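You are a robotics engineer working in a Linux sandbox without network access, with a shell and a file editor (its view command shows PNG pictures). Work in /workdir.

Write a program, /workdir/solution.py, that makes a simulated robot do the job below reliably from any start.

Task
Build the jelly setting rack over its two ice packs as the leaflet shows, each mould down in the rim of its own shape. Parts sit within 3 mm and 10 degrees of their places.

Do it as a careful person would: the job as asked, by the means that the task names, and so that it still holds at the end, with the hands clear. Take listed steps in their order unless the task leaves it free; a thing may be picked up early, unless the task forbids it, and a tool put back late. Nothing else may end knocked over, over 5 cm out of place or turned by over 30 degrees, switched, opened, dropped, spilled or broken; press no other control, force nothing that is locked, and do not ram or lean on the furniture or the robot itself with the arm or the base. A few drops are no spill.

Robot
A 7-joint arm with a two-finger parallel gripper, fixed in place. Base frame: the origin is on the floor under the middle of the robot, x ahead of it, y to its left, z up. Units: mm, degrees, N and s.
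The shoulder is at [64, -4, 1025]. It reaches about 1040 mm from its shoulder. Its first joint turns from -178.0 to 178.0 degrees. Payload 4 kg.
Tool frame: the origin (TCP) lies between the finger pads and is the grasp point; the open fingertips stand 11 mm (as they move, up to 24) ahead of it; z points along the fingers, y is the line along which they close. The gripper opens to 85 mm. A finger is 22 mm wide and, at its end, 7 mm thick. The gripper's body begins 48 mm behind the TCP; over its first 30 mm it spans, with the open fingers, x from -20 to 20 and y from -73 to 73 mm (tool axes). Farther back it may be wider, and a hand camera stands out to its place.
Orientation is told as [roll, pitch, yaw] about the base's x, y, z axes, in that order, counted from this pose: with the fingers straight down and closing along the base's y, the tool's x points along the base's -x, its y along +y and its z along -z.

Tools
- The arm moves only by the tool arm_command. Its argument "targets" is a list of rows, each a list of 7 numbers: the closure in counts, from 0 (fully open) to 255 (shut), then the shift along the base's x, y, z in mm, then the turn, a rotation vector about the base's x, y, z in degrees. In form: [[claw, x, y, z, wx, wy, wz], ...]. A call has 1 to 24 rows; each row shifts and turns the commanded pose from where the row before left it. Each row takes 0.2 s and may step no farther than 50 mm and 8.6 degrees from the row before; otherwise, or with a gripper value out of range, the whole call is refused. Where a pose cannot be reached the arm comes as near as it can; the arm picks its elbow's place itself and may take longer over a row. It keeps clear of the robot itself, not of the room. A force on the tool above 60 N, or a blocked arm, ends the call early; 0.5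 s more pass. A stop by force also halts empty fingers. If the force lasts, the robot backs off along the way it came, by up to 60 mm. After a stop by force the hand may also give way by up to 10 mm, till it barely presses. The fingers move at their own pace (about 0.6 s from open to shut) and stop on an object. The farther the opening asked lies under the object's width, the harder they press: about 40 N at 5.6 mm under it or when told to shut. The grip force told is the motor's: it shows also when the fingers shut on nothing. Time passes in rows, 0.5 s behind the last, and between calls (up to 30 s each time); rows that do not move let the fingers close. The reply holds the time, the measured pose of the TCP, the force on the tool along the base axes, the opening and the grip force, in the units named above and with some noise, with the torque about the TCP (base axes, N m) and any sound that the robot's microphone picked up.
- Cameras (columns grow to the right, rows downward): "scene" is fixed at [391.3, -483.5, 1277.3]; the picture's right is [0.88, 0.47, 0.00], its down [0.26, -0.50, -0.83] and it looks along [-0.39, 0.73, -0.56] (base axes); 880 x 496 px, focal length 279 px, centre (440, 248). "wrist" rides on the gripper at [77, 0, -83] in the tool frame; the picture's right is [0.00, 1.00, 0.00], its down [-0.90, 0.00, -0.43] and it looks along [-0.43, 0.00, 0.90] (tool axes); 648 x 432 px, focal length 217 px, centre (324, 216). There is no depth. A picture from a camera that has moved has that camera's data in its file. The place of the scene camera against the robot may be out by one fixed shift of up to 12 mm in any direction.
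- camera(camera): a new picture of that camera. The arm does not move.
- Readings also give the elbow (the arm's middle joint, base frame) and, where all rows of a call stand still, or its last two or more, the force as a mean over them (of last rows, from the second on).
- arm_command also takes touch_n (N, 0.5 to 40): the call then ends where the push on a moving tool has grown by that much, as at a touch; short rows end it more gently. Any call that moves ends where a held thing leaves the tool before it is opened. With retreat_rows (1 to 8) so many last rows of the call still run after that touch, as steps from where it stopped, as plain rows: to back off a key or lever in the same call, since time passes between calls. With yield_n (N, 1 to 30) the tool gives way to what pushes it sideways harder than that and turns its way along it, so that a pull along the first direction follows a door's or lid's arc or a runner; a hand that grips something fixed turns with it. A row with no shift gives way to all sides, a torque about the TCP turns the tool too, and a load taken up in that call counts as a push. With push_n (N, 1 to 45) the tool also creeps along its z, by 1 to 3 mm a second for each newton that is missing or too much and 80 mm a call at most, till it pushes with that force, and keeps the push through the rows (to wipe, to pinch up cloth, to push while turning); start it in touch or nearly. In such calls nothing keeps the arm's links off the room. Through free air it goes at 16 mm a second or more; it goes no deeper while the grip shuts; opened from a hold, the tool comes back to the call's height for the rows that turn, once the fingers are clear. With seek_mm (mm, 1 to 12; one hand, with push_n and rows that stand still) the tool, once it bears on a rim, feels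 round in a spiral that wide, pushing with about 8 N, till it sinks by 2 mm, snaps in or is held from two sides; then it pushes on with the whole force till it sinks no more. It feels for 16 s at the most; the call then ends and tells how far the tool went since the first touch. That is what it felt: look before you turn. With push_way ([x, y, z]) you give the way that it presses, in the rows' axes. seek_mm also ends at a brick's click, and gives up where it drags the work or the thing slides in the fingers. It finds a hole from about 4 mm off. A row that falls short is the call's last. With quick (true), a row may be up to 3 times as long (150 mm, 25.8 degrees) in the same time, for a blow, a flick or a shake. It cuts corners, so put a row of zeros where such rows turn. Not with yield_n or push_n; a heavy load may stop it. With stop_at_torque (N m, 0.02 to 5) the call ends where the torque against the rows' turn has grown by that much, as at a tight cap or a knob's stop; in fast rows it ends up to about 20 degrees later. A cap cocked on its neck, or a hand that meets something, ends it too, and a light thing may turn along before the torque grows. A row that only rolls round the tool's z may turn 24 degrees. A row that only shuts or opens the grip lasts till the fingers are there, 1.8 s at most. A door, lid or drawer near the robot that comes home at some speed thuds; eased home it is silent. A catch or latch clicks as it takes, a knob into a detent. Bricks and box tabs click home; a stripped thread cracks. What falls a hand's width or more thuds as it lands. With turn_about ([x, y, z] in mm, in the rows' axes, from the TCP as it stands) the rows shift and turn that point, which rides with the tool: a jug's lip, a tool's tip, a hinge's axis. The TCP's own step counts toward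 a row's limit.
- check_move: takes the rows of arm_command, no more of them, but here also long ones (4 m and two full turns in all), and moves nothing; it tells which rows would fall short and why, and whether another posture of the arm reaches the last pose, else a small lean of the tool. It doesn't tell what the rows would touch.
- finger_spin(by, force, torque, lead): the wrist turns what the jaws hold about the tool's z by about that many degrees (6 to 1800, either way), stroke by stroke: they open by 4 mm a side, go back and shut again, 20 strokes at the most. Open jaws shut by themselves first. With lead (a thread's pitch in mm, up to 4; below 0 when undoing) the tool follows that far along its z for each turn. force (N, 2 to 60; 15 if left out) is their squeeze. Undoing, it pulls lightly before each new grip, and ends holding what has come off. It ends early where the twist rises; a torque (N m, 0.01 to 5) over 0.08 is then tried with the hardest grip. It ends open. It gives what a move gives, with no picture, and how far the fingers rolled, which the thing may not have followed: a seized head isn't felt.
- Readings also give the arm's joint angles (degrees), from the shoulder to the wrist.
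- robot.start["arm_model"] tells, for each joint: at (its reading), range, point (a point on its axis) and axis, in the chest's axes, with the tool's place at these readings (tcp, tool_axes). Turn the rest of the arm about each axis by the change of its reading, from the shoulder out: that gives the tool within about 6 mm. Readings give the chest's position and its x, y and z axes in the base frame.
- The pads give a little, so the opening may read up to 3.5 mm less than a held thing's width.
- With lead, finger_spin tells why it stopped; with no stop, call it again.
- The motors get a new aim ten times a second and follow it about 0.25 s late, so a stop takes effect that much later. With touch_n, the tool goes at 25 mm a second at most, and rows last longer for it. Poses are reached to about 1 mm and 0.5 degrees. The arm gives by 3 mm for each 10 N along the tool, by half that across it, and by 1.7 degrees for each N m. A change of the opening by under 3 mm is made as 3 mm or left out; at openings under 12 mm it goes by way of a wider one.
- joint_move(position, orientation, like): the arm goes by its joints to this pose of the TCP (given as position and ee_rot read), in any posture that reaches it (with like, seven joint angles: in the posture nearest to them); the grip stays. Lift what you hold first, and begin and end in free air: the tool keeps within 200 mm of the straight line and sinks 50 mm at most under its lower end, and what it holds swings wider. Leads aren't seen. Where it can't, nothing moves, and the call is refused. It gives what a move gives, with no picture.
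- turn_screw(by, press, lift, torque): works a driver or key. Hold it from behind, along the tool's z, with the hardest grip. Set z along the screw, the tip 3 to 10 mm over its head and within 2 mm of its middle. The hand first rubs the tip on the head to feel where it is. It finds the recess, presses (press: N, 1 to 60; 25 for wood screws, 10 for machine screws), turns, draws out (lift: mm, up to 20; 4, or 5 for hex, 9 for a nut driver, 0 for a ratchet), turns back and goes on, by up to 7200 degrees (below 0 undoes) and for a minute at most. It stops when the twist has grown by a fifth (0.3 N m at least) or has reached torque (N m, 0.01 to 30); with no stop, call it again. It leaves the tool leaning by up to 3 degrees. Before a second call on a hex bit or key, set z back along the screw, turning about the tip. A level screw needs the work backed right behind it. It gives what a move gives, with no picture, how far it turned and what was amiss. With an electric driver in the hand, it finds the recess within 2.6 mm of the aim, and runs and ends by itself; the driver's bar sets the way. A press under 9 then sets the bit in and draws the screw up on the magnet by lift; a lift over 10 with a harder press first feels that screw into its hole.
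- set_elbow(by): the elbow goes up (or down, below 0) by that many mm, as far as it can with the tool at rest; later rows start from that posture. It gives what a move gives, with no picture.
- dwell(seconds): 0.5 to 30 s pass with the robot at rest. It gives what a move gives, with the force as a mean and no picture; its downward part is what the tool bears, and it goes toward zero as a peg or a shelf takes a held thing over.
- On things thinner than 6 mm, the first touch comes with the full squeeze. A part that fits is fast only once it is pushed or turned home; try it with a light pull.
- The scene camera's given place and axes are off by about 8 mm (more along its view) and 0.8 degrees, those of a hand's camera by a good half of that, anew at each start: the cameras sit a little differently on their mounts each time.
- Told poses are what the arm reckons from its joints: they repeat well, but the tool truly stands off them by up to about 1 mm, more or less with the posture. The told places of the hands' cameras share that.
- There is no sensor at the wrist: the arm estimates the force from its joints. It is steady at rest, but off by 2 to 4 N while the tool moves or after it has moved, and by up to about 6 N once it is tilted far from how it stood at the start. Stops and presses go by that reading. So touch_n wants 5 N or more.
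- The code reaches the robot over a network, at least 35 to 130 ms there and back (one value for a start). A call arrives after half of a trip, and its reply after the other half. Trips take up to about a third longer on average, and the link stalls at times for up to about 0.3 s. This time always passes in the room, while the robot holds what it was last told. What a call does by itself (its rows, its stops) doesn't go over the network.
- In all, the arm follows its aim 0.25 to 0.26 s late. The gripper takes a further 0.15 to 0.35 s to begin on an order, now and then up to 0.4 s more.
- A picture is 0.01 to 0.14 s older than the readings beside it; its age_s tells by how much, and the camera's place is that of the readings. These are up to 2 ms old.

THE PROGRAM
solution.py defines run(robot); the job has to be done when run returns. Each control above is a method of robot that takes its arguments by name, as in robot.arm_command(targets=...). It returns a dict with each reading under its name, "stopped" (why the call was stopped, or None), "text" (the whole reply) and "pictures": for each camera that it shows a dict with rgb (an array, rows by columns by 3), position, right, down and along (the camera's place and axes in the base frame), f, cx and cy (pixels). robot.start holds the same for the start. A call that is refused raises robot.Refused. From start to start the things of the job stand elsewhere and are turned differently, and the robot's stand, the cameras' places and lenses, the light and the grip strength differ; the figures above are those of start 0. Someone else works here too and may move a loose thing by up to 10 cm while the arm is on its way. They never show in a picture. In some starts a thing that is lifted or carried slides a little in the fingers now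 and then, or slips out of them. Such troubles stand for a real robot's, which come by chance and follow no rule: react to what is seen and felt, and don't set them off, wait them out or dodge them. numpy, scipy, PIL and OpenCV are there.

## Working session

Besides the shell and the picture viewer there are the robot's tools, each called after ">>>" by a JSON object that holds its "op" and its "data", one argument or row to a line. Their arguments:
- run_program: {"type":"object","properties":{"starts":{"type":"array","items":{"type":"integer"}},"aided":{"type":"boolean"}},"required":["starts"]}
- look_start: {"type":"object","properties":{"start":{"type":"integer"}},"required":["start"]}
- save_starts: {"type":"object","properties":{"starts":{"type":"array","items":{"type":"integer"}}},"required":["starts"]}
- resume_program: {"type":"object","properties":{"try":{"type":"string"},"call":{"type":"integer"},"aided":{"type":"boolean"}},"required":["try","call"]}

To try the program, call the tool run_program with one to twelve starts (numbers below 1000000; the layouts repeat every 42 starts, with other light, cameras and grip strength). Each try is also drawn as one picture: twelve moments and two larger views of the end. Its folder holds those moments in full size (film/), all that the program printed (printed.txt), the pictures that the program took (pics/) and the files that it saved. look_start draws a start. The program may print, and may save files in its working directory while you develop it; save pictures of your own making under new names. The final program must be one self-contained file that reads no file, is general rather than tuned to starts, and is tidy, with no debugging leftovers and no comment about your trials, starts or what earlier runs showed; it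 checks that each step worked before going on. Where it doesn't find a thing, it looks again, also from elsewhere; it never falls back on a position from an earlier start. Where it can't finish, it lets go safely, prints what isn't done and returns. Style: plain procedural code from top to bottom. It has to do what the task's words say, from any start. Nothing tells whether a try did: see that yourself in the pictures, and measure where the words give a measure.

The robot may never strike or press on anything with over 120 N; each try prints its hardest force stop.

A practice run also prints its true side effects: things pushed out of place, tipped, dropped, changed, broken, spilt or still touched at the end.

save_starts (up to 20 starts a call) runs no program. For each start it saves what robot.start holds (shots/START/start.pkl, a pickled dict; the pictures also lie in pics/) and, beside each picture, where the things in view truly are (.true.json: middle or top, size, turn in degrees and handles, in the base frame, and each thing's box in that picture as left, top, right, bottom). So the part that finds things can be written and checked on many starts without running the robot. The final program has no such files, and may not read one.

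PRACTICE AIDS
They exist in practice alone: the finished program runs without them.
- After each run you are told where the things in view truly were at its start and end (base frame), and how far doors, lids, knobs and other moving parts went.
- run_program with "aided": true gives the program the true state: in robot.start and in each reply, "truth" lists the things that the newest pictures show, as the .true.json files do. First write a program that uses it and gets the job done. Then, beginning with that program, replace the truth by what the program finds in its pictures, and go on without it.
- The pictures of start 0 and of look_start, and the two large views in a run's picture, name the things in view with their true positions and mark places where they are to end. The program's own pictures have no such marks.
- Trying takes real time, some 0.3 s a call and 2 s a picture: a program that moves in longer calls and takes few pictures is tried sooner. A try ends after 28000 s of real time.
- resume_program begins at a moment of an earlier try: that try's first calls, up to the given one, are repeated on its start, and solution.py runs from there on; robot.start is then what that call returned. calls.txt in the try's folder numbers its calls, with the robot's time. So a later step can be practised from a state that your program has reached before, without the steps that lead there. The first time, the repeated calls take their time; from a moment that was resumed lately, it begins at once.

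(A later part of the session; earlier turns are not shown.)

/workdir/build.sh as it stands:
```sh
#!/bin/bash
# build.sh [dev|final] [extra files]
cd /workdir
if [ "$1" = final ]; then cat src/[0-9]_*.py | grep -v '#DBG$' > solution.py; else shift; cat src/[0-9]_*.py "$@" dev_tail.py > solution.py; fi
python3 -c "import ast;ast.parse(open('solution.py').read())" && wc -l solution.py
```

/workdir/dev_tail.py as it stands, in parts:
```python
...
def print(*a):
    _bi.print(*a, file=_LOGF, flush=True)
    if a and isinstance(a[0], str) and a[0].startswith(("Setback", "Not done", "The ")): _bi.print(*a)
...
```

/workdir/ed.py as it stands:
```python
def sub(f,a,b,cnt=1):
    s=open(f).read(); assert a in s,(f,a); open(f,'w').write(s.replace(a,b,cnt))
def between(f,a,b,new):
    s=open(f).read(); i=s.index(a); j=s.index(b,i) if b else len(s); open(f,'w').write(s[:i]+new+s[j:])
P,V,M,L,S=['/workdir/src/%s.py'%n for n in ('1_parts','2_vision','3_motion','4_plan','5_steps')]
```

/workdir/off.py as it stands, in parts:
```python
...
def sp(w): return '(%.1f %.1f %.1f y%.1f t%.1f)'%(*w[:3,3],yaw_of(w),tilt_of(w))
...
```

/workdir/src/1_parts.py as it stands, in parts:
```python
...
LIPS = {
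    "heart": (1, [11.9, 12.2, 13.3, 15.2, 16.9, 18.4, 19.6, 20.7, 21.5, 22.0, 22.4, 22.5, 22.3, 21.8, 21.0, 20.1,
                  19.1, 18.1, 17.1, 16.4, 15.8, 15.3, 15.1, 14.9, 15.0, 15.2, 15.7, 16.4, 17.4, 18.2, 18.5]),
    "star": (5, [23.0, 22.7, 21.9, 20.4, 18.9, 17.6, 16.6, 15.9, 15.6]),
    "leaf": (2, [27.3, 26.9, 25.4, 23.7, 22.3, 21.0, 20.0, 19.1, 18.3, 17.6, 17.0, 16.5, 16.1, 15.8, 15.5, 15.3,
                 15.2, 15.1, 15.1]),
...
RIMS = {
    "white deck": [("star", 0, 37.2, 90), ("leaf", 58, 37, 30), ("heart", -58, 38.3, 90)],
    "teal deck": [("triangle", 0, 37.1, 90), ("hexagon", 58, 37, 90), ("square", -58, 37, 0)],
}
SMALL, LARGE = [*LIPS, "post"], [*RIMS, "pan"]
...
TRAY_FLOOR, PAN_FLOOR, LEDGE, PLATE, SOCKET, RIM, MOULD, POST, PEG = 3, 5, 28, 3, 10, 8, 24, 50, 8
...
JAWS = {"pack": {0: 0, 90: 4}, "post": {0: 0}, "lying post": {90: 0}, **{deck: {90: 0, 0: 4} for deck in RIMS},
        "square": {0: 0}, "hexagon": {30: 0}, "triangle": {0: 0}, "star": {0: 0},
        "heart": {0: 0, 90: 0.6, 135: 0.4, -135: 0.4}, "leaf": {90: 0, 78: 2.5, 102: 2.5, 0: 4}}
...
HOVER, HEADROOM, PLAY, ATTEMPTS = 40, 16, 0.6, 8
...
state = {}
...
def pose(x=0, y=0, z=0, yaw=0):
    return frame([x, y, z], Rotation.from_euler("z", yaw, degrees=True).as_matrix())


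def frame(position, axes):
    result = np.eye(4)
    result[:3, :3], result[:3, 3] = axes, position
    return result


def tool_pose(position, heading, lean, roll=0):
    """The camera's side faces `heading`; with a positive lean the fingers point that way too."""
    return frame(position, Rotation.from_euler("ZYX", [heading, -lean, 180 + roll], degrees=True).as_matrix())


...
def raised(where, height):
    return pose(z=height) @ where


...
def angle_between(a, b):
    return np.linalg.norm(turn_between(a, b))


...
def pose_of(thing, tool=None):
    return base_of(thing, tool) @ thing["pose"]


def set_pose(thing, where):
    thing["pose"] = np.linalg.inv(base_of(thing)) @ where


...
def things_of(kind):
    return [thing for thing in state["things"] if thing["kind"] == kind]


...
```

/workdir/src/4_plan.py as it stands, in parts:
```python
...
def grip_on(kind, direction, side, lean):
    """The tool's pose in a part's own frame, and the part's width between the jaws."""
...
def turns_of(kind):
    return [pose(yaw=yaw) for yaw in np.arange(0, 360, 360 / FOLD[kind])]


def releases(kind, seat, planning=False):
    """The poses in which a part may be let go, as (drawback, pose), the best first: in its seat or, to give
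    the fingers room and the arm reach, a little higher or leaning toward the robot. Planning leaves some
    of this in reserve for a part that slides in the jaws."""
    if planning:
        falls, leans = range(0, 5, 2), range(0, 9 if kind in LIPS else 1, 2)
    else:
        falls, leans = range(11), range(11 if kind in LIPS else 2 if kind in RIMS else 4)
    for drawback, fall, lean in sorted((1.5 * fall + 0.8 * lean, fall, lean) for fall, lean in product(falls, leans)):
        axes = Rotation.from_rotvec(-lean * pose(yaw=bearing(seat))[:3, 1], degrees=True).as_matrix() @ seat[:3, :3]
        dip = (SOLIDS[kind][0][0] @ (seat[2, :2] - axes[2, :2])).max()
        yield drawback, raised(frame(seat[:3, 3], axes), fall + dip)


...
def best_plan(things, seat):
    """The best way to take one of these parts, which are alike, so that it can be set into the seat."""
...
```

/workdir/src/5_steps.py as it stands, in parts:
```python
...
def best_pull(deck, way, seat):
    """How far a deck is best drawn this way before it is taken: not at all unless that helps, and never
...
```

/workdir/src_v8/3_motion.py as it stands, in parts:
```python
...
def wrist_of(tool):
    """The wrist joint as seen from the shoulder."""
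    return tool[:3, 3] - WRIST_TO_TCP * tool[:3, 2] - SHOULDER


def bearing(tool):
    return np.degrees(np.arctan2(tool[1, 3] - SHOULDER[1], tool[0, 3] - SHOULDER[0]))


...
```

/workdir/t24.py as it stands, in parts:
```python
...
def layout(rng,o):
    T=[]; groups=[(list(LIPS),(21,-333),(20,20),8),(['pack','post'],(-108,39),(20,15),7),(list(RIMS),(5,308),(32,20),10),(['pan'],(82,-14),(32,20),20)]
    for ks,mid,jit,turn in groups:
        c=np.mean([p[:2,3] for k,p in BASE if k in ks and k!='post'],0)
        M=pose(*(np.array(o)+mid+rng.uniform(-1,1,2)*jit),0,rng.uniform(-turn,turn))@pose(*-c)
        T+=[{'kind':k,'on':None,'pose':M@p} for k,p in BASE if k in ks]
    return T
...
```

>>> {"op": "run_program", "data": {
  "starts": [65,218,211,228],
  "aided": true
}}

```text
start 65: the program ran to its end; ended at 541 s after 337 calls; force stops 0; side effects: none; picture: runs/030_start65/film.png
truly, at the start (base frame, mm): ice pan middle [743.0, 312.0, 759.0], turned -80.0 degrees; flat ice pack middle [538.0, 406.0, 753.0], turned -95.0 degrees; flat ice pack middle [531.0, 330.0, 753.0], turned -95.0 degrees; mould deck middle [566.0, 638.0, 761.0], turned -92.0 degrees; deep heart mould middle [619.0, 66.0, 755.0], turned -88.0 degrees; deep heart mould middle [544.0, 63.0, 755.0], turned -88.0 degrees; deep star mould middle [551.0, -87.0, 755.0], turned -88.0 degrees; deep star mould middle [695.0, 68.0, 755.0], turned -88.0 degrees; deep leaf mould middle [699.0, -81.0, 755.0], turned -88.0 degrees; deep leaf mould middle [624.0, -84.0, 755.0], turned -88.0 degrees; mould deck middle [722.0, 633.0, 761.0], turned -92.0 degrees; deep square mould middle [771.0, -4.0, 755.0], turned -88.0 degrees; deep square mould middle [696.0,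 -7.0, 755.0], turned -88.0 degrees; deep triangle mould middle [550.0, -12.0, 755.0], turned -88.0 degrees; deep triangle mould middle [772.0, 72.0, 755.0], turned -88.0 degrees; deep hexagon mould middle [621.0, -9.0, 755.0], turned -88.0 degrees
truly, at the end (base frame, mm): ice pan middle [743.0, 312.0, 759.0], turned -80.0 degrees; mould deck middle [742.0, 312.0, 786.0], turned -80.0 degrees; deep heart mould middle [714.0, 247.0, 783.0], turned 100.0 degrees; deep heart mould middle [768.0, 375.0, 783.0], turned -82.0 degrees; deep star mould middle [706.0, 306.0, 783.0], turned -44.0 degrees; deep star mould middle [779.0, 318.0, 783.0], turned -80.0 degrees; deep leaf mould middle [788.0, 261.0, 783.0], turned -80.0 degrees; deep leaf mould middle [694.0, 361.0, 783.0], turned -79.0 degrees; mould deck middle [576.0, 643.0, 761.0], turned -100.0 degrees; deep square mould middle [771.0, -4.0, 755.0], turned -88.0 degrees; deep square mould middle [696.0, -7.0, 755.0], turned -88.0 degrees; deep triangle mould middle [550.0, -12.0, 755.0], turned -88.0 degrees; deep triangle mould middle [772.0, 72.0, 755.0], turned -88.0 degrees; deep hexagon mould middle [621.0, -9.0, 755.0], turned -88.0 degrees; deep hexagon mould middle [774.0, -79.0, 755.0], turned -88.0 degrees; rack leg middle [778.0, 418.0, 803.0], turned -24.0 degrees
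Setback: the hand was stopped on its way.
Setback: no grip suits the teal deck.
Setback: no grip suits the teal deck.
Setback: no grip suits the teal deck.
Setback: no grip suits the teal deck.
Setback: no grip suits the teal deck.
Setback: no grip suits the teal deck.
Setback: no grip suits the teal deck.
Setback: no grip suits the teal deck.
Not done: the teal deck could not be put in its place. Still to be set: teal deck, square, triangle, hexagon.

start 218: the program ran to its end; ended at 606 s after 401 calls; force stops 0; side effects: none; picture: runs/030_start218/film.png
truly, at the start (base frame, mm): ice pan middle [712.0, 272.0, 759.0], turned -79.0 degrees; flat ice pack middle [516.0, 369.0, 753.0], turned -85.0 degrees; flat ice pack middle [522.0, 294.0, 753.0], turned -85.0 degrees; mould deck middle [587.0, 612.0, 761.0], turned -93.0 degrees; deep heart mould middle [623.0, 13.0, 755.0], turned -86.0 degrees; deep heart mould middle [548.0, 8.0, 755.0], turned -86.0 degrees; deep star mould middle [559.0, -142.0, 755.0], turned -86.0 degrees; deep star mould middle [699.0, 18.0, 755.0], turned -86.0 degrees; deep leaf mould middle [707.0, -132.0, 755.0], turned -86.0 degrees; deep leaf mould middle [632.0, -137.0, 755.0], turned -86.0 degrees; mould deck middle [743.0, 604.0, 761.0], turned -93.0 degrees; deep square mould middle [777.0, -52.0, 755.0], turned -86.0 degrees; deep square mould middle [702.0, -57.0, 755.0], turned -86.0 degrees; deep triangle mould middle [557.0, -66.0, 755.0], turned -86.0 degrees; deep triangle mould middle [776.0, 24.0, 755.0], turned -86.0 degrees; deep hexagon mould middle [627.0, -62.0, 755.0], turned -86.0 degrees
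truly, at the end (base frame, mm): ice pan middle [712.0, 272.0, 759.0], turned -79.0 degrees; mould deck middle [711.0, 272.0, 786.0], turned -79.0 degrees; deep heart mould middle [685.0, 208.0, 783.0], turned 100.0 degrees; deep star mould middle [675.0, 266.0, 783.0], turned -43.0 degrees; deep leaf mould middle [662.0, 322.0, 783.0], turned -79.0 degrees; mould deck middle [710.0, 273.0, 846.0], turned -79.0 degrees; deep square mould middle [777.0, -52.0, 755.0], turned -86.0 degrees; deep square mould middle [702.0, -57.0, 755.0], turned -86.0 degrees; deep triangle mould middle [557.0, -66.0, 755.0], turned -86.0 degrees; deep triangle mould middle [776.0, 24.0, 755.0], turned -86.0 degrees; deep hexagon mould middle [627.0, -62.0, 755.0], turned -86.0 degrees; deep hexagon mould middle [782.0, -127.0, 755.0], turned -86.0 degrees; rack leg middle [675.0, 166.0, 803.0], turned -73.0 degrees; rack leg middle [637.0, 358.0, 803.0], turned -74.0 degrees; rack leg middle [745.0, 379.0, 803.0], turned -74.0 degrees
Setback: the heart does not sit in its place.
Setback: no grip suits the triangle.
Setback: no grip suits the triangle.
Setback: no grip suits the triangle.
Setback: no grip suits the triangle.
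Setback: no grip suits the triangle.
Setback: no grip suits the triangle.
Setback: no grip suits the triangle.
Setback: no grip suits the triangle.
Not done: the triangle could not be put in its place. Still to be set: square, triangle, hexagon.

start 211: the program ran to its end; ended at 690 s after 475 calls; force stops 0; side effects: none; picture: runs/030_start211/film.png
truly, at the start (base frame, mm): ice pan middle [535.0, 265.0, 759.0], turned -88.0 degrees; flat ice pack middle [380.0, 358.0, 753.0], turned -90.0 degrees; flat ice pack middle [380.0, 282.0, 753.0], turned -90.0 degrees; mould deck middle [437.0, 617.0, 761.0], turned -95.0 degrees; deep heart mould middle [474.0, 32.0, 755.0], turned -86.0 degrees; deep heart mould middle [399.0, 26.0, 755.0], turned -86.0 degrees; deep star mould middle [410.0, -124.0, 755.0], turned -86.0 degrees; deep star mould middle [549.0, 37.0, 755.0], turned -86.0 degrees; deep leaf mould middle [558.0, -113.0, 755.0], turned -86.0 degrees; deep leaf mould middle [483.0, -118.0, 755.0], turned -86.0 degrees; mould deck middle [592.0, 604.0, 761.0], turned -95.0 degrees; deep square mould middle [628.0, -33.0, 755.0], turned -86.0 degrees; deep square mould middle [553.0, -38.0, 755.0], turned -86.0 degrees; deep triangle mould middle [408.0, -48.0, 755.0], turned -86.0 degrees; deep triangle mould middle [627.0, 43.0, 755.0], turned -86.0 degrees; deep hexagon mould middle [478.0, -43.0, 755.0], turned -86.0 degrees
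truly, at the end (base frame, mm): ice pan middle [535.0, 265.0, 759.0], turned -88.0 degrees; mould deck middle [535.0, 265.0, 786.0], turned -88.0 degrees; deep heart mould middle [500.0, 206.0, 783.0], turned 93.0 degrees; deep star mould middle [500.0, 265.0, 783.0], turned -51.0 degrees; deep leaf mould middle [495.0, 321.0, 783.0], turned -88.0 degrees; mould deck middle [535.0, 265.0, 846.0], turned -88.0 degrees; deep square mould middle [500.0, 206.0, 843.0], turned -88.0 degrees; deep square mould middle [569.0, 324.0, 843.0], turned -89.0 degrees; deep triangle mould middle [499.0, 267.0, 843.0], turned -28.0 degrees; deep triangle mould middle [569.0, 269.0, 843.0], turned 32.0 degrees; deep hexagon mould middle [495.0, 323.0, 843.0], turned -28.0 degrees; deep hexagon mould middle [574.0, 209.0, 843.0], turned -87.0 degrees; rack leg middle [484.0, 165.0, 803.0], turned -87.0 degrees; rack leg middle [476.0, 361.0, 803.0], turned -88.0 degrees; rack leg middle [594.0, 170.0, 803.0], turned -78.0 degrees; rack leg middle [587.0, 366.0, 803.0], turned -88.0 degrees
The rack is built.

start 228: the program ran to its end; ended at 671 s after 457 calls; force stops 0; side effects: none; picture: runs/030_start228/film.png
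truly, at the start (base frame, mm): ice pan middle [749.0, 204.0, 759.0], turned -99.0 degrees; flat ice pack middle [559.0, 318.0, 753.0], turned -95.0 degrees; flat ice pack middle [552.0, 242.0, 753.0], turned -95.0 degrees; mould deck middle [541.0, 524.0, 761.0], turned -91.0 degrees; deep heart mould middle [633.0, -30.0, 755.0], turned -87.0 degrees; deep heart mould middle [558.0, -34.0, 755.0], turned -87.0 degrees; deep star mould middle [565.0, -184.0, 755.0], turned -87.0 degrees; deep star mould middle [708.0, -27.0, 755.0], turned -87.0 degrees; deep leaf mould middle [713.0, -177.0, 755.0], turned -87.0 degrees; deep leaf mould middle [638.0, -180.0, 755.0], turned -87.0 degrees; mould deck middle [697.0, 521.0, 761.0], turned -91.0 degrees; deep square mould middle [784.0, -98.0, 755.0], turned -87.0 degrees; deep square mould middle [710.0, -102.0, 755.0], turned -87.0 degrees; deep triangle mould middle [564.0, -108.0, 755.0], turned -87.0 degrees; deep triangle mould middle [785.0, -23.0, 755.0], turned -87.0 degrees; deep hexagon mould middle [635.0, -105.0, 755.0], turned -87.0 degrees
truly, at the end (base frame, mm): ice pan middle [749.0, 204.0, 759.0], turned -99.0 degrees; mould deck middle [748.0, 204.0, 786.0], turned -99.0 degrees; deep heart mould middle [702.0, 153.0, 783.0], turned 81.0 degrees; deep star mould middle [713.0, 210.0, 783.0], turned -63.0 degrees; deep leaf mould middle [720.0, 267.0, 783.0], turned -99.0 degrees; mould deck middle [748.0, 203.0, 846.0], turned -99.0 degrees; deep square mould middle [703.0, 151.0, 843.0], turned -100.0 degrees; deep square mould middle [793.0, 254.0, 843.0], turned -99.0 degrees; deep triangle mould middle [790.0, 196.0, 843.0], turned -100.0 degrees; deep triangle mould middle [714.0,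 212.0, 843.0], turned -40.0 degrees; deep hexagon mould middle [776.0, 141.0, 843.0], turned -99.0 degrees; deep hexagon mould middle [720.0, 266.0, 843.0], turned -40.0 degrees; rack leg middle [787.0, 98.0, 803.0], turned -104.0 degrees; rack leg middle [709.0, 309.0, 803.0], turned -104.0 degrees; rack leg middle [818.0, 292.0, 803.0], turned -104.0 degrees; rack leg middle [678.0, 115.0, 803.0], turned -104.0 degrees
The rack is built.
```

```bash
cd /workdir && ./lg.sh 030_start65 030_start218 030_start211 030_start228 | grep -v AIM; echo; grep -n -A60 "STEP teal" runs/030_start65/log.txt | cut -c1-220 | head -70
```

```text
== 030_start65
  REPLY 96.4 stopped in row 3: the held thing left the tool; the commanded pose is now the measured one [1.3, 1. [1.3, 1.6, -0.8] 54.1 []
  Setback: the hand was stopped on its way.
  fallen pack (736.8 353.2 744.0 y100.2 t0.0) 0.95
  fallen pack (736.8 353.2 744.0 y100.2 t0.0) 0.95
  fallen pack (736.8 353.1 744.1 y100.1 t0.0) 0.96
  SEARCH pack (736.9 353.3 744.1 y100.1 t0.0) q 0.96
  PULL 0 (567.2 638.3 742.9 y88.1 t0.0)
  CHECK heart [1.8 0.8 0.6] turn 0.0 tilt 0.0 q 0.95 47
  CHECK heart [1.8 0.6 0.7] turn -0.2 tilt 0.0 q 0.95 65
  CHECK post [-0.9 1.6 2.5] turn 0.0 tilt 2.4 q 0.87 65
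  PULL 150 (723.0 633.2 742.9 y88.2 t0.0)
  PULL 0 (577.2 643.4 742.9 y79.6 t0.0)
  Setback: no grip suits the teal deck.
  PULL 0 (577.2 643.4 742.9 y79.6 t0.0)
  Setback: no grip suits the teal deck.
  PULL 0 (577.2 643.4 742.9 y79.6 t0.0)
  Setback: no grip suits the teal deck.
  PULL 0 (577.2 643.4 742.9 y79.6 t0.0)
  Setback: no grip suits the teal deck.
  PULL 0 (577.2 643.4 742.9 y79.6 t0.0)
  Setback: no grip suits the teal deck.
  PULL 0 (577.2 643.4 742.9 y79.6 t0.0)
  Setback: no grip suits the teal deck.
  PULL 0 (577.2 643.4 742.9 y79.6 t0.0)
  Setback: no grip suits the teal deck.
  PULL 0 (577.2 643.4 742.9 y79.6 t0.0)
  Setback: no grip suits the teal deck.
  Not done: the teal deck could not be put in its place. Still to be set: teal deck, square, triangle, hexagon.
  real seconds 498.66753935813904 cpu 53.276401794 sim None
== 030_start218
  PULL 0 (587.2 610.4 743.3 y87.1 t0.0)
  CHECK heart [ 2.3 -0.3 -0.5] turn 0.0 tilt 0.1 q 0.95 43
  CHECK heart [ 2.5 -0.5 -0.2] turn 0.1 tilt 0.1 q 0.98 43
  Setback: the heart does not sit in its place.
  fallen heart (681.8 206.3 771.2 y-168.2 t0.0) 0.95
  fallen heart (735.7 337.3 778.2 y14.0 t10.3) 0.70
  fallen heart (727.7 327.4 793.3 y11.9 t8.0) 0.63
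  fallen heart (719.1 323.2 807.1 y13.0 t10.3) 0.54
  fallen heart (718.7 322.8 807.9 y13.1 t10.3) 0.55
  fallen heart (714.4 315.6 821.6 y12.2 t14.1) 0.45
  SEARCH heart (682.0 206.2 770.6 y-168.4 t0.0) q 0.95
  CHECK heart [ 2.5 -0.6 -0.4] turn 0.1 tilt 0.0 q 0.95 51
  lowered left 2.1 [0.4 0.4 2.1] [0. 0. 0.
  CHECK post [-0.2 0.3 0.1] turn 0.0 tilt 3.6 q 0.64 63
  CHECK post [-0.2 2.6 3.5] turn 0.0 tilt 2.7 q 0.79 76
  PULL 120 (742.7 602.7 743.3 y87.2 t0.0)
  PULL 0 (634.1 610.1 743.3 y85.6 t0.0)
  Setback: no grip suits the triangle.
  Setback: no grip suits the triangle.
  Setback: no grip suits the triangle.
  Setback: no grip suits the triangle.
  Setback: no grip suits the triangle.
  Setback: no grip suits the triangle.
  Setback: no grip suits the triangle.
  Setback: no grip suits the triangle.
  Not done: the triangle could not be put in its place. Still to be set: square, triangle, hexagon.
  real seconds 571.4471399784088 cpu 66.449481656 sim None
== 030_start211
  PULL 0 (437.8 617.0 742.9 y85.0 t0.0)
  held white deck firm [-0.1 -0.1 -0.3 | 0.0 -0.3 0.1] q 0.59 slid [-0.0 -0.2 -0.4 | 0.0 -0.3 0.1] q 0.59 17 || mould deck [-1.2 -0.4 -0.8] yaw -1 tilt 0 mine 0.1 17
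  held post firm [-1.4 -0.1 -0.0 | -0.1 0.1 -0.0] q 0.54 slid [-1.4 -0.1 -0.0 | -0.1 0.1 -0.0] q 0.54 51 || 
  CHECK post [-1.8 2.5 3.6] turn 0.0 tilt 2.6 q 0.61 62
  PULL 0 (592.9 603.8 742.9 y85.1 t0.0)
  nearby triangle (404.1 -48.9 742.9 y4.2 t0.0) -> (421.4 0.2 742.9 y5.3 t0.0) q 0.92
  The rack is built.
  real seconds 668.6778490543365 cpu 63.966996161 sim None
== 030_start228
  PULL 0 (542.5 522.9 742.0 y89.0 t0.0)
  held white deck firm [0.2 -0.1 -0.3 | -0.0 -0.1 0.0] q 0.58 slid [0.2 -0.1 -0.2 | -0.0 -0.2 0.0] q 0.59 17 || mould deck [-0.1 -0.9 -1.3] yaw 0 tilt 0 mine 0.2 17
  held heart firm [-0.0 1.2 0.1 | 0.1 0.1 -0.4] q 0.90 slid [-0.0 1.2 0.1 | 0.1 0.1 -0.4] q 0.90 42 || deep heart mould [ 1.2 0.1 -1.5] yaw 1 tilt 8 mine 8.0 42
  PULL 0 (698.6 520.1 742.0 y89.0 t0.0)
  The rack is built.
  real seconds 645.1416382789612 cpu 59.934417886 sim None

281:STEP teal deck (742.4 311.5 827.9 y100.4 t0.0)
282-    PULL 150 (723.0 633.2 742.9 y88.2 t0.0)
283-    travel [733.1 625.8 837.4] [107.  24. -39.] reach 702 miss 0.9 [33.0, 77.3, -43.3, 34.3, 59.8, 34.1, 31.8]
284-    refit teal deck (723.0 633.2 742.9 y88.2 t0.0) -> (723.7 633.1 743.5 y88.1 t0.1) q 0.76 [69]
285-    refit teal deck (574.3 637.3 742.9 y88.1 t0.0) -> (577.2 643.4 743.4 y79.6 t0.1) q 0.79 [70]
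286-    PULL 0 (577.2 643.4 742.9 y79.6 t0.0)
287-Setback: no grip suits the teal deck.
288:STEP teal deck (742.4 311.5 827.9 y100.4 t0.0)
289-    PULL 0 (577.2 643.4 742.9 y79.6 t0.0)
290-Setback: no grip suits the teal deck.
291:STEP teal deck (742.4 311.5 827.9 y100.4 t0.0)
292-    PULL 0 (577.2 643.4 742.9 y79.6 t0.0)
293-Setback: no grip suits the teal deck.
294:STEP teal deck (742.4 311.5 827.9 y100.4 t0.0)
295-    PULL 0 (577.2 643.4 742.9 y79.6 t0.0)
296-Setback: no grip suits the teal deck.
297:STEP teal deck (742.4 311.5 827.9 y100.4 t0.0)
298-    PULL 0 (577.2 643.4 742.9 y79.6 t0.0)
299-Setback: no grip suits the teal deck.
300:STEP teal deck (742.4 311.5 827.9 y100.4 t0.0)
301-    PULL 0 (577.2 643.4 742.9 y79.6 t0.0)
302-Setback: no grip suits the teal deck.
303:STEP teal deck (742.4 311.5 827.9 y100.4 t0.0)
304-    PULL 0 (577.2 643.4 742.9 y79.6 t0.0)
305-Setback: no grip suits the teal deck.
306:STEP teal deck (742.4 311.5 827.9 y100.4 t0.0)
307-    PULL 0 (577.2 643.4 742.9 y79.6 t0.0)
308-Setback: no grip suits the teal deck.
309-Not done: the teal deck could not be put in its place. Still to be set: teal deck, square, triangle, hexagon.
310-real seconds 498.66753935813904 cpu 53.276401794 sim None
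```

```bash
cd /workdir && for s in 65 218 211 228; do echo == $s; grep -E "deck|PULL" runs/030_start$s/log.txt | grep -E "plan|held|TRUE|CHECK|PULL" | cut -c1-200 | uniq | head -24; grep -A3 "plan .* deck" runs/030_start$s/log.txt | grep -E "travel" | cut -c1-120; grep -E "gripped" runs/030_start$s/log.txt | tr '\n' ' ' | sed 's/ *gripped left//g'; echo; done
```

```text
== 65
    PULL 0 (567.2 638.3 742.9 y88.1 t0.0)
  plan white deck cost 2.1 width 56.0 slack 14.0
    TRUE mould deck [-1.5 -0.1 -0.7] yaw -0 tilt 0 mine 0.4 21
    held white deck firm [0.2 0.2 -0.4 | 0.1 -0.4 0.0] q 0.62 slid [0.3 0.2 -0.4 | 0.1 -0.6 0.1] q 0.63 21
    TRUE mould deck [-1.1  0.3 -0.3] yaw -0 tilt 1 mine 0.2 22
    held white deck firm [0.5 0.5 -0.1 | -0.0 0.3 0.0] q 0.65 slid [0.5 0.5 -0.2 | -0.0 0.3 0.0] q 0.66 22
  CHECK white deck [ 0.4 -0.9  0.2] turn -0.2 tilt 0.1 q 0.68 23
    PULL 150 (723.0 633.2 742.9 y88.2 t0.0)
    PULL 0 (577.2 643.4 742.9 y79.6 t0.0)
    travel [558.7 638.6 818. ] [-2. 40.  0.] reach 712 miss 0.8 [68.5, 75.1, 15.2, 29.8, 25.4, 61.8, -77.8]
 -0.5 width 49.9 0.1 width 49.9 0.0 width 56.0 -0.4 width 44.2 0.0 width 44.2 -0.9 width 32.0 0.4 width 32.0 -0.7 width 38.4 0.7 width 35.8 -0.1 width 17.6 -0.7 width 17.9 -0.6 width 17.9 -1.4 width 17.9 
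== 218
    PULL 0 (587.2 610.4 743.3 y87.1 t0.0)
  plan white deck cost 1.6 width 56.0 slack 14.0
    TRUE mould deck [ 0.3 -0.   0.4] yaw 0 tilt 0 mine 0.1 17
    held white deck firm [0.0 1.0 -0.1 | 0.2 -0.2 0.1] q 0.61 slid [0.1 1.1 -0.2 | 0.3 -0.3 0.1] q 0.63 17
    TRUE mould deck [ 0.2 -1.6  0.5] yaw 0 tilt 1 mine 0.5 18
    held white deck firm [-0.1 -0.4 -0.1 | -0.1 0.0 -0.0] q 0.70 slid [-0.1 -0.4 -0.1 | -0.1 0.0 -0.0] q 0.70 18
  CHECK white deck [-0.8 -1.1  0.2] turn 0.2 tilt 0.1 q 0.65 19
    PULL 120 (742.7 602.7 743.3 y87.2 t0.0)
    PULL 0 (634.1 610.1 743.3 y85.6 t0.0)
  plan teal deck cost 3.3 width 56.0 slack 14.0
    TRUE mould deck [-0.   0.  -0.2] yaw -0 tilt 0 mine 0.2 83
    held teal deck firm [-0.2 1.1 -0.4 | 0.0 -0.3 0.3] q 0.64 slid [-0.1 1.1 -0.5 | 0.1 -0.3 0.3] q 0.65 83
    TRUE mould deck [ 0.4 -1.2  1. ] yaw -0 tilt 1 mine 0.3 84
    held teal deck firm [0.3 0.1 0.1 | -0.0 0.1 -0.2] q 0.75 slid [0.3 0.1 0.2 | -0.1 -0.0 -0.2] q 0.76 84
  CHECK teal deck [ 0.5  0.1 -0.2] turn -0.1 tilt 0.0 q 0.65 85
    travel [580.  610.8 818.6] [-3. 35.  0.] reach 710 miss 1.3 [63.0, 72.9, 8.8, 31.2, 26.1, 62.1, -74.2]
    travel [624.5 610.8 817.9] [-4. 45.  0.] reach 717 miss 1.1 [60.9, 78.2, -0.6, 25.0, 46.5, 63.7, -82.0]
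 -0.4 width 49.9 -0.0 width 49.9 -0.2 width 56.0 -0.3 width 44.2 -0.2 width 44.2 -0.5 width 32.0 -0.3 width 32.0 -0.4 width 38.1 0.1 width 35.8 -0.4 width 38.4 -0.1 width 17.6 -0.4 width 17.6 0.6 width 17.9 0.8 width 17.9 -0.5 width 56.0 
== 211
    PULL 0 (437.8 617.0 742.9 y85.0 t0.0)
  plan white deck cost 0.2 width 56.0 slack 14.0
    TRUE mould deck [-1.2 -0.4 -0.8] yaw -1 tilt 0 mine 0.1 17
    held white deck firm [-0.1 -0.1 -0.3 | 0.0 -0.3 0.1] q 0.59 slid [-0.0 -0.2 -0.4 | 0.0 -0.3 0.1] q 0.59 17
    TRUE mould deck [-1.3 -0.1  0.1] yaw -0 tilt 0 mine 0.1 18
    held white deck firm [0.3 0.2 0.1 | -0.1 -0.1 -0.1] q 0.63 slid [0.3 0.2 0.2 | -0.1 -0.1 -0.1] q 0.63 18
  CHECK white deck [0.  0.5 0.1] turn -0.2 tilt 0.2 q 0.68 19
    PULL 0 (592.9 603.8 742.9 y85.1 t0.0)
  plan teal deck cost 1.9 width 56.0 slack 14.0
    TRUE mould deck [-0.5 -0.1 -0.9] yaw 0 tilt 0 mine 0.2 67
    held teal deck firm [0.1 -0.1 -0.4 | 0.1 -0.6 0.1] q 0.77 slid [0.1 -0.1 -0.4 | 0.1 -0.6 0.1] q 0.77 67
    TRUE mould deck [-1.3 -0.3 -0.1] yaw -0 tilt 0 mine 0.2 68
    held teal deck firm [0.3 0.0 -0.0 | 0.0 0.1 -0.0] q 0.82 slid [0.3 0.0 0.1 | -0.1 0.0 -0.0] q 0.82 68
  CHECK teal deck [-0.1 -0.1  0.5] turn -0.2 tilt 0.2 q 0.77 69
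    travel [436.2 617.2 817.1] [-5. 10.  0.] reach 707 miss 0.4 [61.8, 68.7, -3.2, 31.6, 12.6, 76.2, -70.6]
    travel [585.7 604.4 818.2] [-5. 35.  0.] reach 713 miss 0.9 [62.3, 74.1, 8.8, 28.2, 25.4, 65.0, -74.6]
 -0.0 width 49.9 0.8 width 49.9 -0.2 width 55.9 -0.5 width 43.9 -0.7 width 43.9 -0.8 width 32.0 -0.5 width 32.0 -0.2 width 37.5 -0.2 width 36.1 -0.1 width 17.9 -0.3 width 17.9 -0.0 width 17.9 0.5 width 17.9 -0.3 width 55.9 -0.4 width 38.4 0.3 width 38.4 0.0 width 38.9 -0.3 width 38.9 0.7 width 37.3 -0.7 width 37.3 
== 228
    PULL 0 (542.5 522.9 742.0 y89.0 t0.0)
  plan white deck cost 0.1 width 56.0 slack 14.0
    TRUE mould deck [-0.1 -0.9 -1.3] yaw 0 tilt 0 mine 0.2 17
    held white deck firm [0.2 -0.1 -0.3 | -0.0 -0.1 0.0] q 0.58 slid [0.2 -0.1 -0.2 | -0.0 -0.2 0.0] q 0.59 17
    TRUE mould deck [-0.5 -0.4 -0.5] yaw 1 tilt 1 mine 0.4 18
    held white deck firm [0.1 0.2 0.3 | -0.0 0.1 0.0] q 0.60 slid [0.1 0.2 0.3 | -0.0 0.1 0.0] q 0.60 18
  CHECK white deck [-0.2 -0.2 -0.9] turn -0.4 tilt 0.1 q 0.66 19
    PULL 0 (698.6 520.1 742.0 y89.0 t0.0)
  plan teal deck cost 1.4 width 56.0 slack 14.0
    TRUE mould deck [-1.9 -0.6 -2.2] yaw 0 tilt 0 mine 0.4 64
    held teal deck firm [-0.9 -0.2 -0.6 | 0.0 -0.2 0.1] q 0.88 slid [-0.9 -0.2 -0.6 | 0.0 -0.2 0.1] q 0.88 64
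    TRUE mould deck [-0.4 -0.8 -1.5] yaw -0 tilt 0 mine 0.3 65
    held teal deck firm [0.2 -0.1 -0.1 | -0.0 -0.0 -0.0] q 0.90 slid [0.1 -0.1 0.2 | -0.2 0.1 -0.1] q 0.90 65
  CHECK teal deck [-0.5  0.1  0.3] turn -0.1 tilt 0.0 q 0.89 66
    travel [541.8 523.  815.5] [-1.  5.  0.] reach 700 miss 0.9 [46.5, 67.2, -8.9, 35.3, 12.3, 74.9, -53.5]
    travel [692.6 520.2 817.5] [-1. 30.  0.] reach 711 miss 0.9 [47.7, 72.2, 1.2, 30.1, 24.4, 59.3, -58.0]
 -0.6 width 49.9 0.7 width 49.9 -0.1 width 55.9 0.1 width 43.9 0.3 width 43.6 -0.1 width 31.9 -0.7 width 31.9 -0.5 width 38.4 -0.1 width 36.0 -0.5 width 18.0 -0.6 width 18.0 -0.4 width 18.0 -0.2 width 18.0 -0.4 width 55.9 -0.4 width 38.4 -0.5 width 38.4 0.0 width 38.9 0.1 width 38.9 -0.3 width 37.2 -0.7 width 37.2 
```

```bash
cd /workdir && python3 - <<'E'
from ed import *
sub(L,'''        falls, leans = range(0, 5, 2), range(0, 9 if kind in LIPS else 1, 2)
    else:
        falls, leans = range(11), range(11 if kind in LIPS else 2 if kind in RIMS else 4)
''','''        falls, leans = range(0, 5, 2), range(0, 9 if kind in LIPS else 3, 2)
    else:
        falls, leans = range(11), range(11 if kind in LIPS else 4)
''')
E
cat > t28.py <<'E'
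from t24 import *
rng=np.random.default_rng(int(sys.argv[1])); n=0
from collections import Counter
C=Counter()
for i in range(int(sys.argv[2])):
    o=(rng.uniform(600,660),rng.uniform(170,360)); T=layout(rng,o)
    T=[t for t in T if t['kind'] in LARGE]
    state.update(things=T,counter=740,tool=tool_pose([600,200,950],0,0),opening=85,claw=0)
    (pan,),(white,),(teal,)=(things_of(k) for k in ('pan','white deck','teal deck')); state['parking']=pose_of(white); out=[]
    for d,sup,seat in ((white,pan,pose(z=LEDGE)),(teal,white,pose(z=60))):
        where=pose_of(sup)@seat; tag=''
        for k in range(3):
            w=pose_of(d); way=w[:2,1]*np.sign(w[1,0]); pull=best_pull(d,way,where)
            if not pull: break
            set_pose(d,pose(*way*pull)@w@pose(yaw=-8*pull/150)); tag+='p'
        p=best_plan([d],where)
        if not p:
            set_pose(d,state['parking']); p=best_plan([d],where); tag+='K'
        tag+='X' if not p else 'E' if p['width']>30 else 'F'
        out.append(tag); d.update(on=sup,pose=seat)
    C[tuple(out)]+=1
    if 'X' in ''.join(out) or 'K' in ''.join(out): print(out,sp(pose_of(pan)),sp(state['parking']),flush=True)
print(C)
E
python3 t28.py 1 200 > o1.txt & python3 t28.py 2 200; wait; cat o1.txt
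```

```text
['KX', 'KX'] (743.2 327.9 740.5 y104.7 t0.0) (547.1 668.3 743.5 y79.6 t0.0)
['E', 'pKE'] (736.8 321.9 740.5 y107.7 t0.0) (543.4 644.1 743.5 y80.7 t0.0)
['F', 'KX'] (729.6 325.2 740.5 y106.3 t0.0) (549.9 680.7 743.5 y84.1 t0.0)
['pE', 'pKX'] (755.5 310.2 740.5 y104.0 t0.0) (580.3 669.5 743.5 y88.2 t0.0)
Counter({('F', 'F'): 97, ('F', 'pF'): 48, ('F', 'E'): 43, ('E', 'E'): 5, ('E', 'pE'): 3, ('KX', 'KX'): 1, ('E', 'pKE'): 1, ('F', 'KX'): 1, ('pE', 'pKX'): 1})
['KX', 'KX'] (742.2 331.8 740.5 y106.5 t0.0) (600.6 642.6 743.5 y82.9 t0.0)
['pKX', 'pKX'] (749.6 304.1 740.5 y107.2 t0.0) (565.2 654.7 743.5 y83.2 t0.0)
['KX', 'KX'] (755.2 355.8 740.5 y98.8 t0.0) (602.7 675.1 743.5 y89.9 t0.0)
Counter({('F', 'F'): 95, ('F', 'E'): 52, ('F', 'pF'): 48, ('KX', 'KX'): 2, ('E', 'E'): 2, ('pKX', 'pKX'): 1})
```

```bash
cd /workdir && cat > t29.py <<'E'
from t24 import *
for pan,park in [((743.2,327.9,104.7),(547.1,668.3,79.6)),((729.6,325.2,106.3),(549.9,680.7,84.1)),((755.5,310.2,104),(580.3,669.5,88.2)),((742.2,331.8,106.5),(600.6,642.6,82.9)),((749.6,304.1,107.2),(565.2,654.7,83.2)),((755.2,355.8,98.8),(602.7,675.1,89.9)),((743,312,100.4),(577,643,79.6))]:
    out=[]
    for kind,z in (('white deck',768),('teal deck',828)):
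        seat=pose(pan[0],pan[1],z,pan[2]); start=pose(park[0],park[1],743,park[2])
        R=lambda t:max(np.linalg.norm(wrist_of(raised(t,h))) for h in (0,HOVER))
        G=lambda d,top:[grip_on(kind,d,s,l)[0] for s in (1,-1) for l in range(0,top+1,5)]
        for tilt in range(0,15):
            axes=Rotation.from_rotvec(-tilt*pose(yaw=bearing(seat))[:3,1],degrees=True).as_matrix()@seat[:3,:3]; s=frame(seat[:3,3],axes)
            r=min(max(min(R(s@t@g) for t in turns_of(kind)),min(R(start@t@g) for t in turns_of(kind))) for g in G(90,50))
            if r<729: break
        out.append((tilt,[round(min(min(R(start@t@g) for t in turns_of(kind)) for g in G(0,top))) for top in (50,60)]))
    print(pan,park,out)
E
python3 t29.py
```

```text
(743.2, 327.9, 104.7) (547.1, 668.3, 79.6) [(4, [755, 754]), (6, [755, 754])]
(729.6, 325.2, 106.3) (549.9, 680.7, 84.1) [(3, [749, 746]), (5, [749, 746])]
(755.5, 310.2, 104) (580.3, 669.5, 88.2) [(6, [732, 726]), (7, [732, 726])]
(742.2, 331.8, 106.5) (600.6, 642.6, 82.9) [(5, [737, 732]), (7, [737, 732])]
(749.6, 304.1, 107.2) (565.2, 654.7, 83.2) [(6, [733, 730]), (8, [733, 730])]
(755.2, 355.8, 98.8) (602.7, 675.1, 89.9) [(4, [739, 731]), (5, [739, 731])]
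(743, 312, 100.4) (577, 643, 79.6) [(1, [742, 740]), (2, [742, 740])]
```

```bash
cd /workdir && python3 - <<'E'
from ed import *
sub(L,'''    if planning:
        falls, leans = range(0, 5, 2), range(0, 9 if kind in LIPS else 3, 2)
    else:
        falls, leans = range(11), range(11 if kind in LIPS else 4)
''','''    most = 10 if kind in LIPS or kind in RIMS else 3
    falls, leans = (range(0, 5, 2), range(0, most - 1, 2)) if planning else (range(11), range(most + 1))
''')
E
cat > force_b.py <<'E'

JAWS.update({"white deck": {90: 0}, "teal deck": {90: 0}, "leaf": {0: 0, 90: 9}})
_releases = releases
def releases(kind, seat, planning=False):
    for d, r in _releases(kind, seat, planning):
        if kind in RIMS and angle_between(seat, r) < 5.5: continue
        if kind in LIPS and r[2, 3] - seat[2, 3] < 3.9: continue
        yield d, r
E
./build.sh dev force_b.py
```

```text
1506 solution.py
```

>>> {"op": "run_program", "data": {
  "starts": [65,218,219,228],
  "aided": true
}}

```text
start 65: the program ran to its end; ended at 718 s after 478 calls; force stops 0; side effects: none; picture: runs/031_start65/film.png
truly, at the start (base frame, mm): ice pan middle [743.0, 312.0, 759.0], turned -80.0 degrees; flat ice pack middle [538.0, 406.0, 753.0], turned -95.0 degrees; flat ice pack middle [531.0, 330.0, 753.0], turned -95.0 degrees; mould deck middle [566.0, 638.0, 761.0], turned -92.0 degrees; deep heart mould middle [619.0, 66.0, 755.0], turned -88.0 degrees; deep heart mould middle [544.0, 63.0, 755.0], turned -88.0 degrees; deep star mould middle [551.0, -87.0, 755.0], turned -88.0 degrees; deep star mould middle [695.0, 68.0, 755.0], turned -88.0 degrees; deep leaf mould middle [699.0, -81.0, 755.0], turned -88.0 degrees; deep leaf mould middle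 [624.0, -84.0, 755.0], turned -88.0 degrees; mould deck middle [722.0, 633.0, 761.0], turned -92.0 degrees; deep square mould middle [771.0, -4.0, 755.0], turned -88.0 degrees; deep square mould middle [696.0, -7.0, 755.0], turned -88.0 degrees; deep triangle mould middle [550.0, -12.0, 755.0], turned -88.0 degrees; deep triangle mould middle [772.0, 72.0, 755.0], turned -88.0 degrees; deep hexagon mould middle [621.0, -9.0, 755.0], turned -88.0 degrees
truly, at the end (base frame, mm): ice pan middle [743.0, 312.0, 759.0], turned -80.0 degrees; mould deck middle [743.0, 311.0, 786.0], turned -80.0 degrees; deep heart mould middle [716.0, 248.0, 783.0], turned 100.0 degrees; deep star mould middle [707.0, 304.0, 783.0], turned -116.0 degrees; deep leaf mould middle [697.0, 363.0, 783.0], turned -79.0 degrees; deep leaf mould middle [789.0, 261.0, 783.0], turned -77.0 degrees; mould deck middle [742.0, 312.0, 846.0], turned -80.0 degrees; deep square mould middle [717.0, 248.0, 843.0], turned -80.0 degrees; deep square mould middle [769.0, 375.0, 843.0], turned -80.0 degrees; deep triangle mould middle [709.0, 302.0, 843.0], turned -139.0 degrees; deep triangle mould middle [784.0, 320.0, 843.0], turned -80.0 degrees; deep hexagon mould middle [695.0, 362.0, 843.0], turned -80.0 degrees; deep hexagon mould middle [789.0, 261.0, 843.0], turned -79.0 degrees; rack leg middle [813.0, 225.0, 803.0], turned -84.0 degrees; rack leg middle [706.0, 205.0, 803.0], turned -84.0 degrees; rack leg middle [779.0, 418.0, 803.0], turned -83.0 degrees
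The rack is built.

start 218: the program ran to its end; ended at 710 s after 471 calls; force stops 0; side effects: none; picture: runs/031_start218/film.png
truly, at the start (base frame, mm): ice pan middle [712.0, 272.0, 759.0], turned -79.0 degrees; flat ice pack middle [516.0, 369.0, 753.0], turned -85.0 degrees; flat ice pack middle [522.0, 294.0, 753.0], turned -85.0 degrees; mould deck middle [587.0, 612.0, 761.0], turned -93.0 degrees; deep heart mould middle [623.0, 13.0, 755.0], turned -86.0 degrees; deep heart mould middle [548.0, 8.0, 755.0], turned -86.0 degrees; deep star mould middle [559.0, -142.0, 755.0], turned -86.0 degrees; deep star mould middle [699.0, 18.0, 755.0], turned -86.0 degrees; deep leaf mould middle [707.0, -132.0, 755.0], turned -86.0 degrees; deep leaf mould middle [632.0, -137.0, 755.0], turned -86.0 degrees; mould deck middle [743.0, 604.0, 761.0], turned -93.0 degrees; deep square mould middle [777.0, -52.0, 755.0], turned -86.0 degrees; deep square mould middle [702.0, -57.0, 755.0], turned -86.0 degrees; deep triangle mould middle [557.0, -66.0, 755.0], turned -86.0 degrees; deep triangle mould middle [776.0, 24.0, 755.0], turned -86.0 degrees; deep hexagon mould middle [627.0, -62.0, 755.0], turned -86.0 degrees
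truly, at the end (base frame, mm): ice pan middle [712.0, 272.0, 759.0], turned -79.0 degrees; mould deck middle [713.0, 272.0, 786.0], turned -79.0 degrees; deep heart mould middle [687.0, 208.0, 783.0], turned 101.0 degrees; deep star mould middle [678.0, 263.0, 783.0], turned -114.0 degrees; deep leaf mould middle [666.0, 321.0, 783.0], turned -80.0 degrees; mould deck middle [712.0, 271.0, 846.0], turned -79.0 degrees; deep square mould middle [688.0, 208.0, 843.0], turned -78.0 degrees; deep square mould middle [738.0, 335.0, 843.0], turned -79.0 degrees; deep triangle mould middle [679.0, 261.0, 843.0], turned -138.0 degrees; deep triangle mould middle [753.0, 279.0, 843.0], turned -79.0 degrees; deep hexagon mould middle [664.0, 321.0, 843.0], turned -79.0 degrees; deep hexagon mould middle [759.0, 222.0, 843.0], turned -79.0 degrees; rack leg middle [785.0, 186.0, 803.0], turned -105.0 degrees; rack leg middle [678.0, 164.0, 803.0], turned -75.0 degrees; rack leg middle [746.0, 379.0, 803.0], turned -75.0 degrees; rack leg middle [639.0, 357.0, 803.0], turned -73.0 degrees
The rack is built.

start 219: the program ran to its end; ended at 707 s after 461 calls; force stops 0; side effects: none; picture: runs/031_start219/film.png
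truly, at the start (base frame, mm): ice pan middle [730.0, 272.0, 759.0], turned -89.0 degrees; flat ice pack middle [553.0, 361.0, 753.0], turned -96.0 degrees; flat ice pack middle [545.0, 286.0, 753.0], turned -96.0 degrees; mould deck middle [568.0, 583.0, 761.0], turned -92.0 degrees; deep heart mould middle [620.0, 32.0, 755.0], turned -88.0 degrees; deep heart mould middle [545.0, 29.0, 755.0], turned -88.0 degrees; deep star mould middle [551.0, -121.0, 755.0], turned -88.0 degrees; deep star mould middle [695.0, 34.0, 755.0], turned -88.0 degrees; deep leaf mould middle [699.0, -115.0, 755.0], turned -88.0 degrees; deep leaf mould middle [624.0, -118.0, 755.0], turned -88.0 degrees; mould deck middle [724.0, 576.0, 761.0], turned -92.0 degrees; deep square mould middle [771.0, -38.0, 755.0], turned -88.0 degrees; deep square mould middle [696.0, -40.0, 755.0], turned -88.0 degrees; deep triangle mould middle [551.0, -46.0, 755.0], turned -88.0 degrees; deep triangle mould middle [773.0, 37.0, 755.0], turned -88.0 degrees; deep hexagon mould middle [621.0, -43.0, 755.0], turned -88.0 degrees
truly, at the end (base frame, mm): ice pan middle [730.0, 272.0, 759.0], turned -89.0 degrees; mould deck middle [730.0, 272.0, 786.0], turned -89.0 degrees; deep heart mould middle [692.0, 215.0, 783.0], turned 90.0 degrees; deep star mould middle [695.0, 273.0, 783.0], turned -54.0 degrees; deep leaf mould middle [692.0, 330.0, 783.0], turned -88.0 degrees; mould deck middle [729.0, 272.0, 846.0], turned -90.0 degrees; deep square mould middle [766.0, 331.0, 843.0], turned -89.0 degrees; deep square mould middle [694.0, 213.0, 843.0], turned -90.0 degrees; deep triangle mould middle [695.0, 275.0, 843.0], turned -30.0 degrees; deep triangle mould middle [772.0, 273.0, 843.0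], turned -89.0 degrees; deep hexagon mould middle [767.0, 215.0, 843.0], turned -89.0 degrees; deep hexagon mould middle [692.0, 329.0, 843.0], turned -89.0 degrees; rack leg middle [785.0, 174.0, 803.0], turned -95.0 degrees; rack leg middle [674.0, 369.0, 803.0], turned -96.0 degrees; rack leg middle [783.0, 370.0, 803.0], turned -94.0 degrees; rack leg middle [675.0, 174.0, 803.0], turned -96.0 degrees
The rack is built.

start 228: the program ran to its end; ended at 682 s after 464 calls; force stops 0; side effects: none; picture: runs/031_start228/film.png
truly, at the start (base frame, mm): ice pan middle [749.0, 204.0, 759.0], turned -99.0 degrees; flat ice pack middle [559.0, 318.0, 753.0], turned -95.0 degrees; flat ice pack middle [552.0, 242.0, 753.0], turned -95.0 degrees; mould deck middle [541.0, 524.0, 761.0], turned -91.0 degrees; deep heart mould middle [633.0, -30.0, 755.0], turned -87.0 degrees; deep heart mould middle [558.0, -34.0, 755.0], turned -87.0 degrees; deep star mould middle [565.0, -184.0, 755.0], turned -87.0 degrees; deep star mould middle [708.0, -27.0, 755.0], turned -87.0 degrees; deep leaf mould middle [713.0, -177.0, 755.0], turned -87.0 degrees; deep leaf mould middle [638.0, -180.0, 755.0], turned -87.0 degrees; mould deck middle [697.0, 521.0, 761.0], turned -91.0 degrees; deep square mould middle [784.0, -98.0, 755.0], turned -87.0 degrees; deep square mould middle [710.0, -102.0, 755.0], turned -87.0 degrees; deep triangle mould middle [564.0, -108.0, 755.0], turned -87.0 degrees; deep triangle mould middle [785.0, -23.0, 755.0], turned -87.0 degrees; deep hexagon mould middle [635.0, -105.0, 755.0], turned -87.0 degrees
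truly, at the end (base frame, mm): ice pan middle [749.0, 204.0, 759.0], turned -99.0 degrees; mould deck middle [750.0, 203.0, 786.0], turned -100.0 degrees; deep heart mould middle [703.0, 152.0, 783.0], turned 80.0 degrees; deep star mould middle [715.0, 209.0, 783.0], turned -64.0 degrees; deep leaf mould middle [724.0, 267.0, 783.0], turned -100.0 degrees; mould deck middle [750.0, 203.0, 846.0], turned -100.0 degrees; deep square mould middle [797.0, 253.0, 843.0], turned -100.0 degrees; deep square mould middle [704.0, 152.0, 843.0], turned -100.0 degrees; deep triangle mould middle [717.0, 212.0, 843.0], turned -40.0 degrees; deep triangle mould middle [791.0, 196.0, 843.0], turned -99.0 degrees; deep hexagon mould middle [723.0, 266.0, 843.0], turned -99.0 degrees; deep hexagon mould middle [775.0, 140.0, 843.0], turned -99.0 degrees; rack leg middle [788.0, 97.0, 803.0], turned -104.0 degrees; rack leg middle [712.0, 309.0, 803.0], turned -104.0 degrees; rack leg middle [821.0, 290.0, 803.0], turned -104.0 degrees; rack leg middle [679.0, 116.0, 803.0], turned -105.0 degrees
The rack is built.
```

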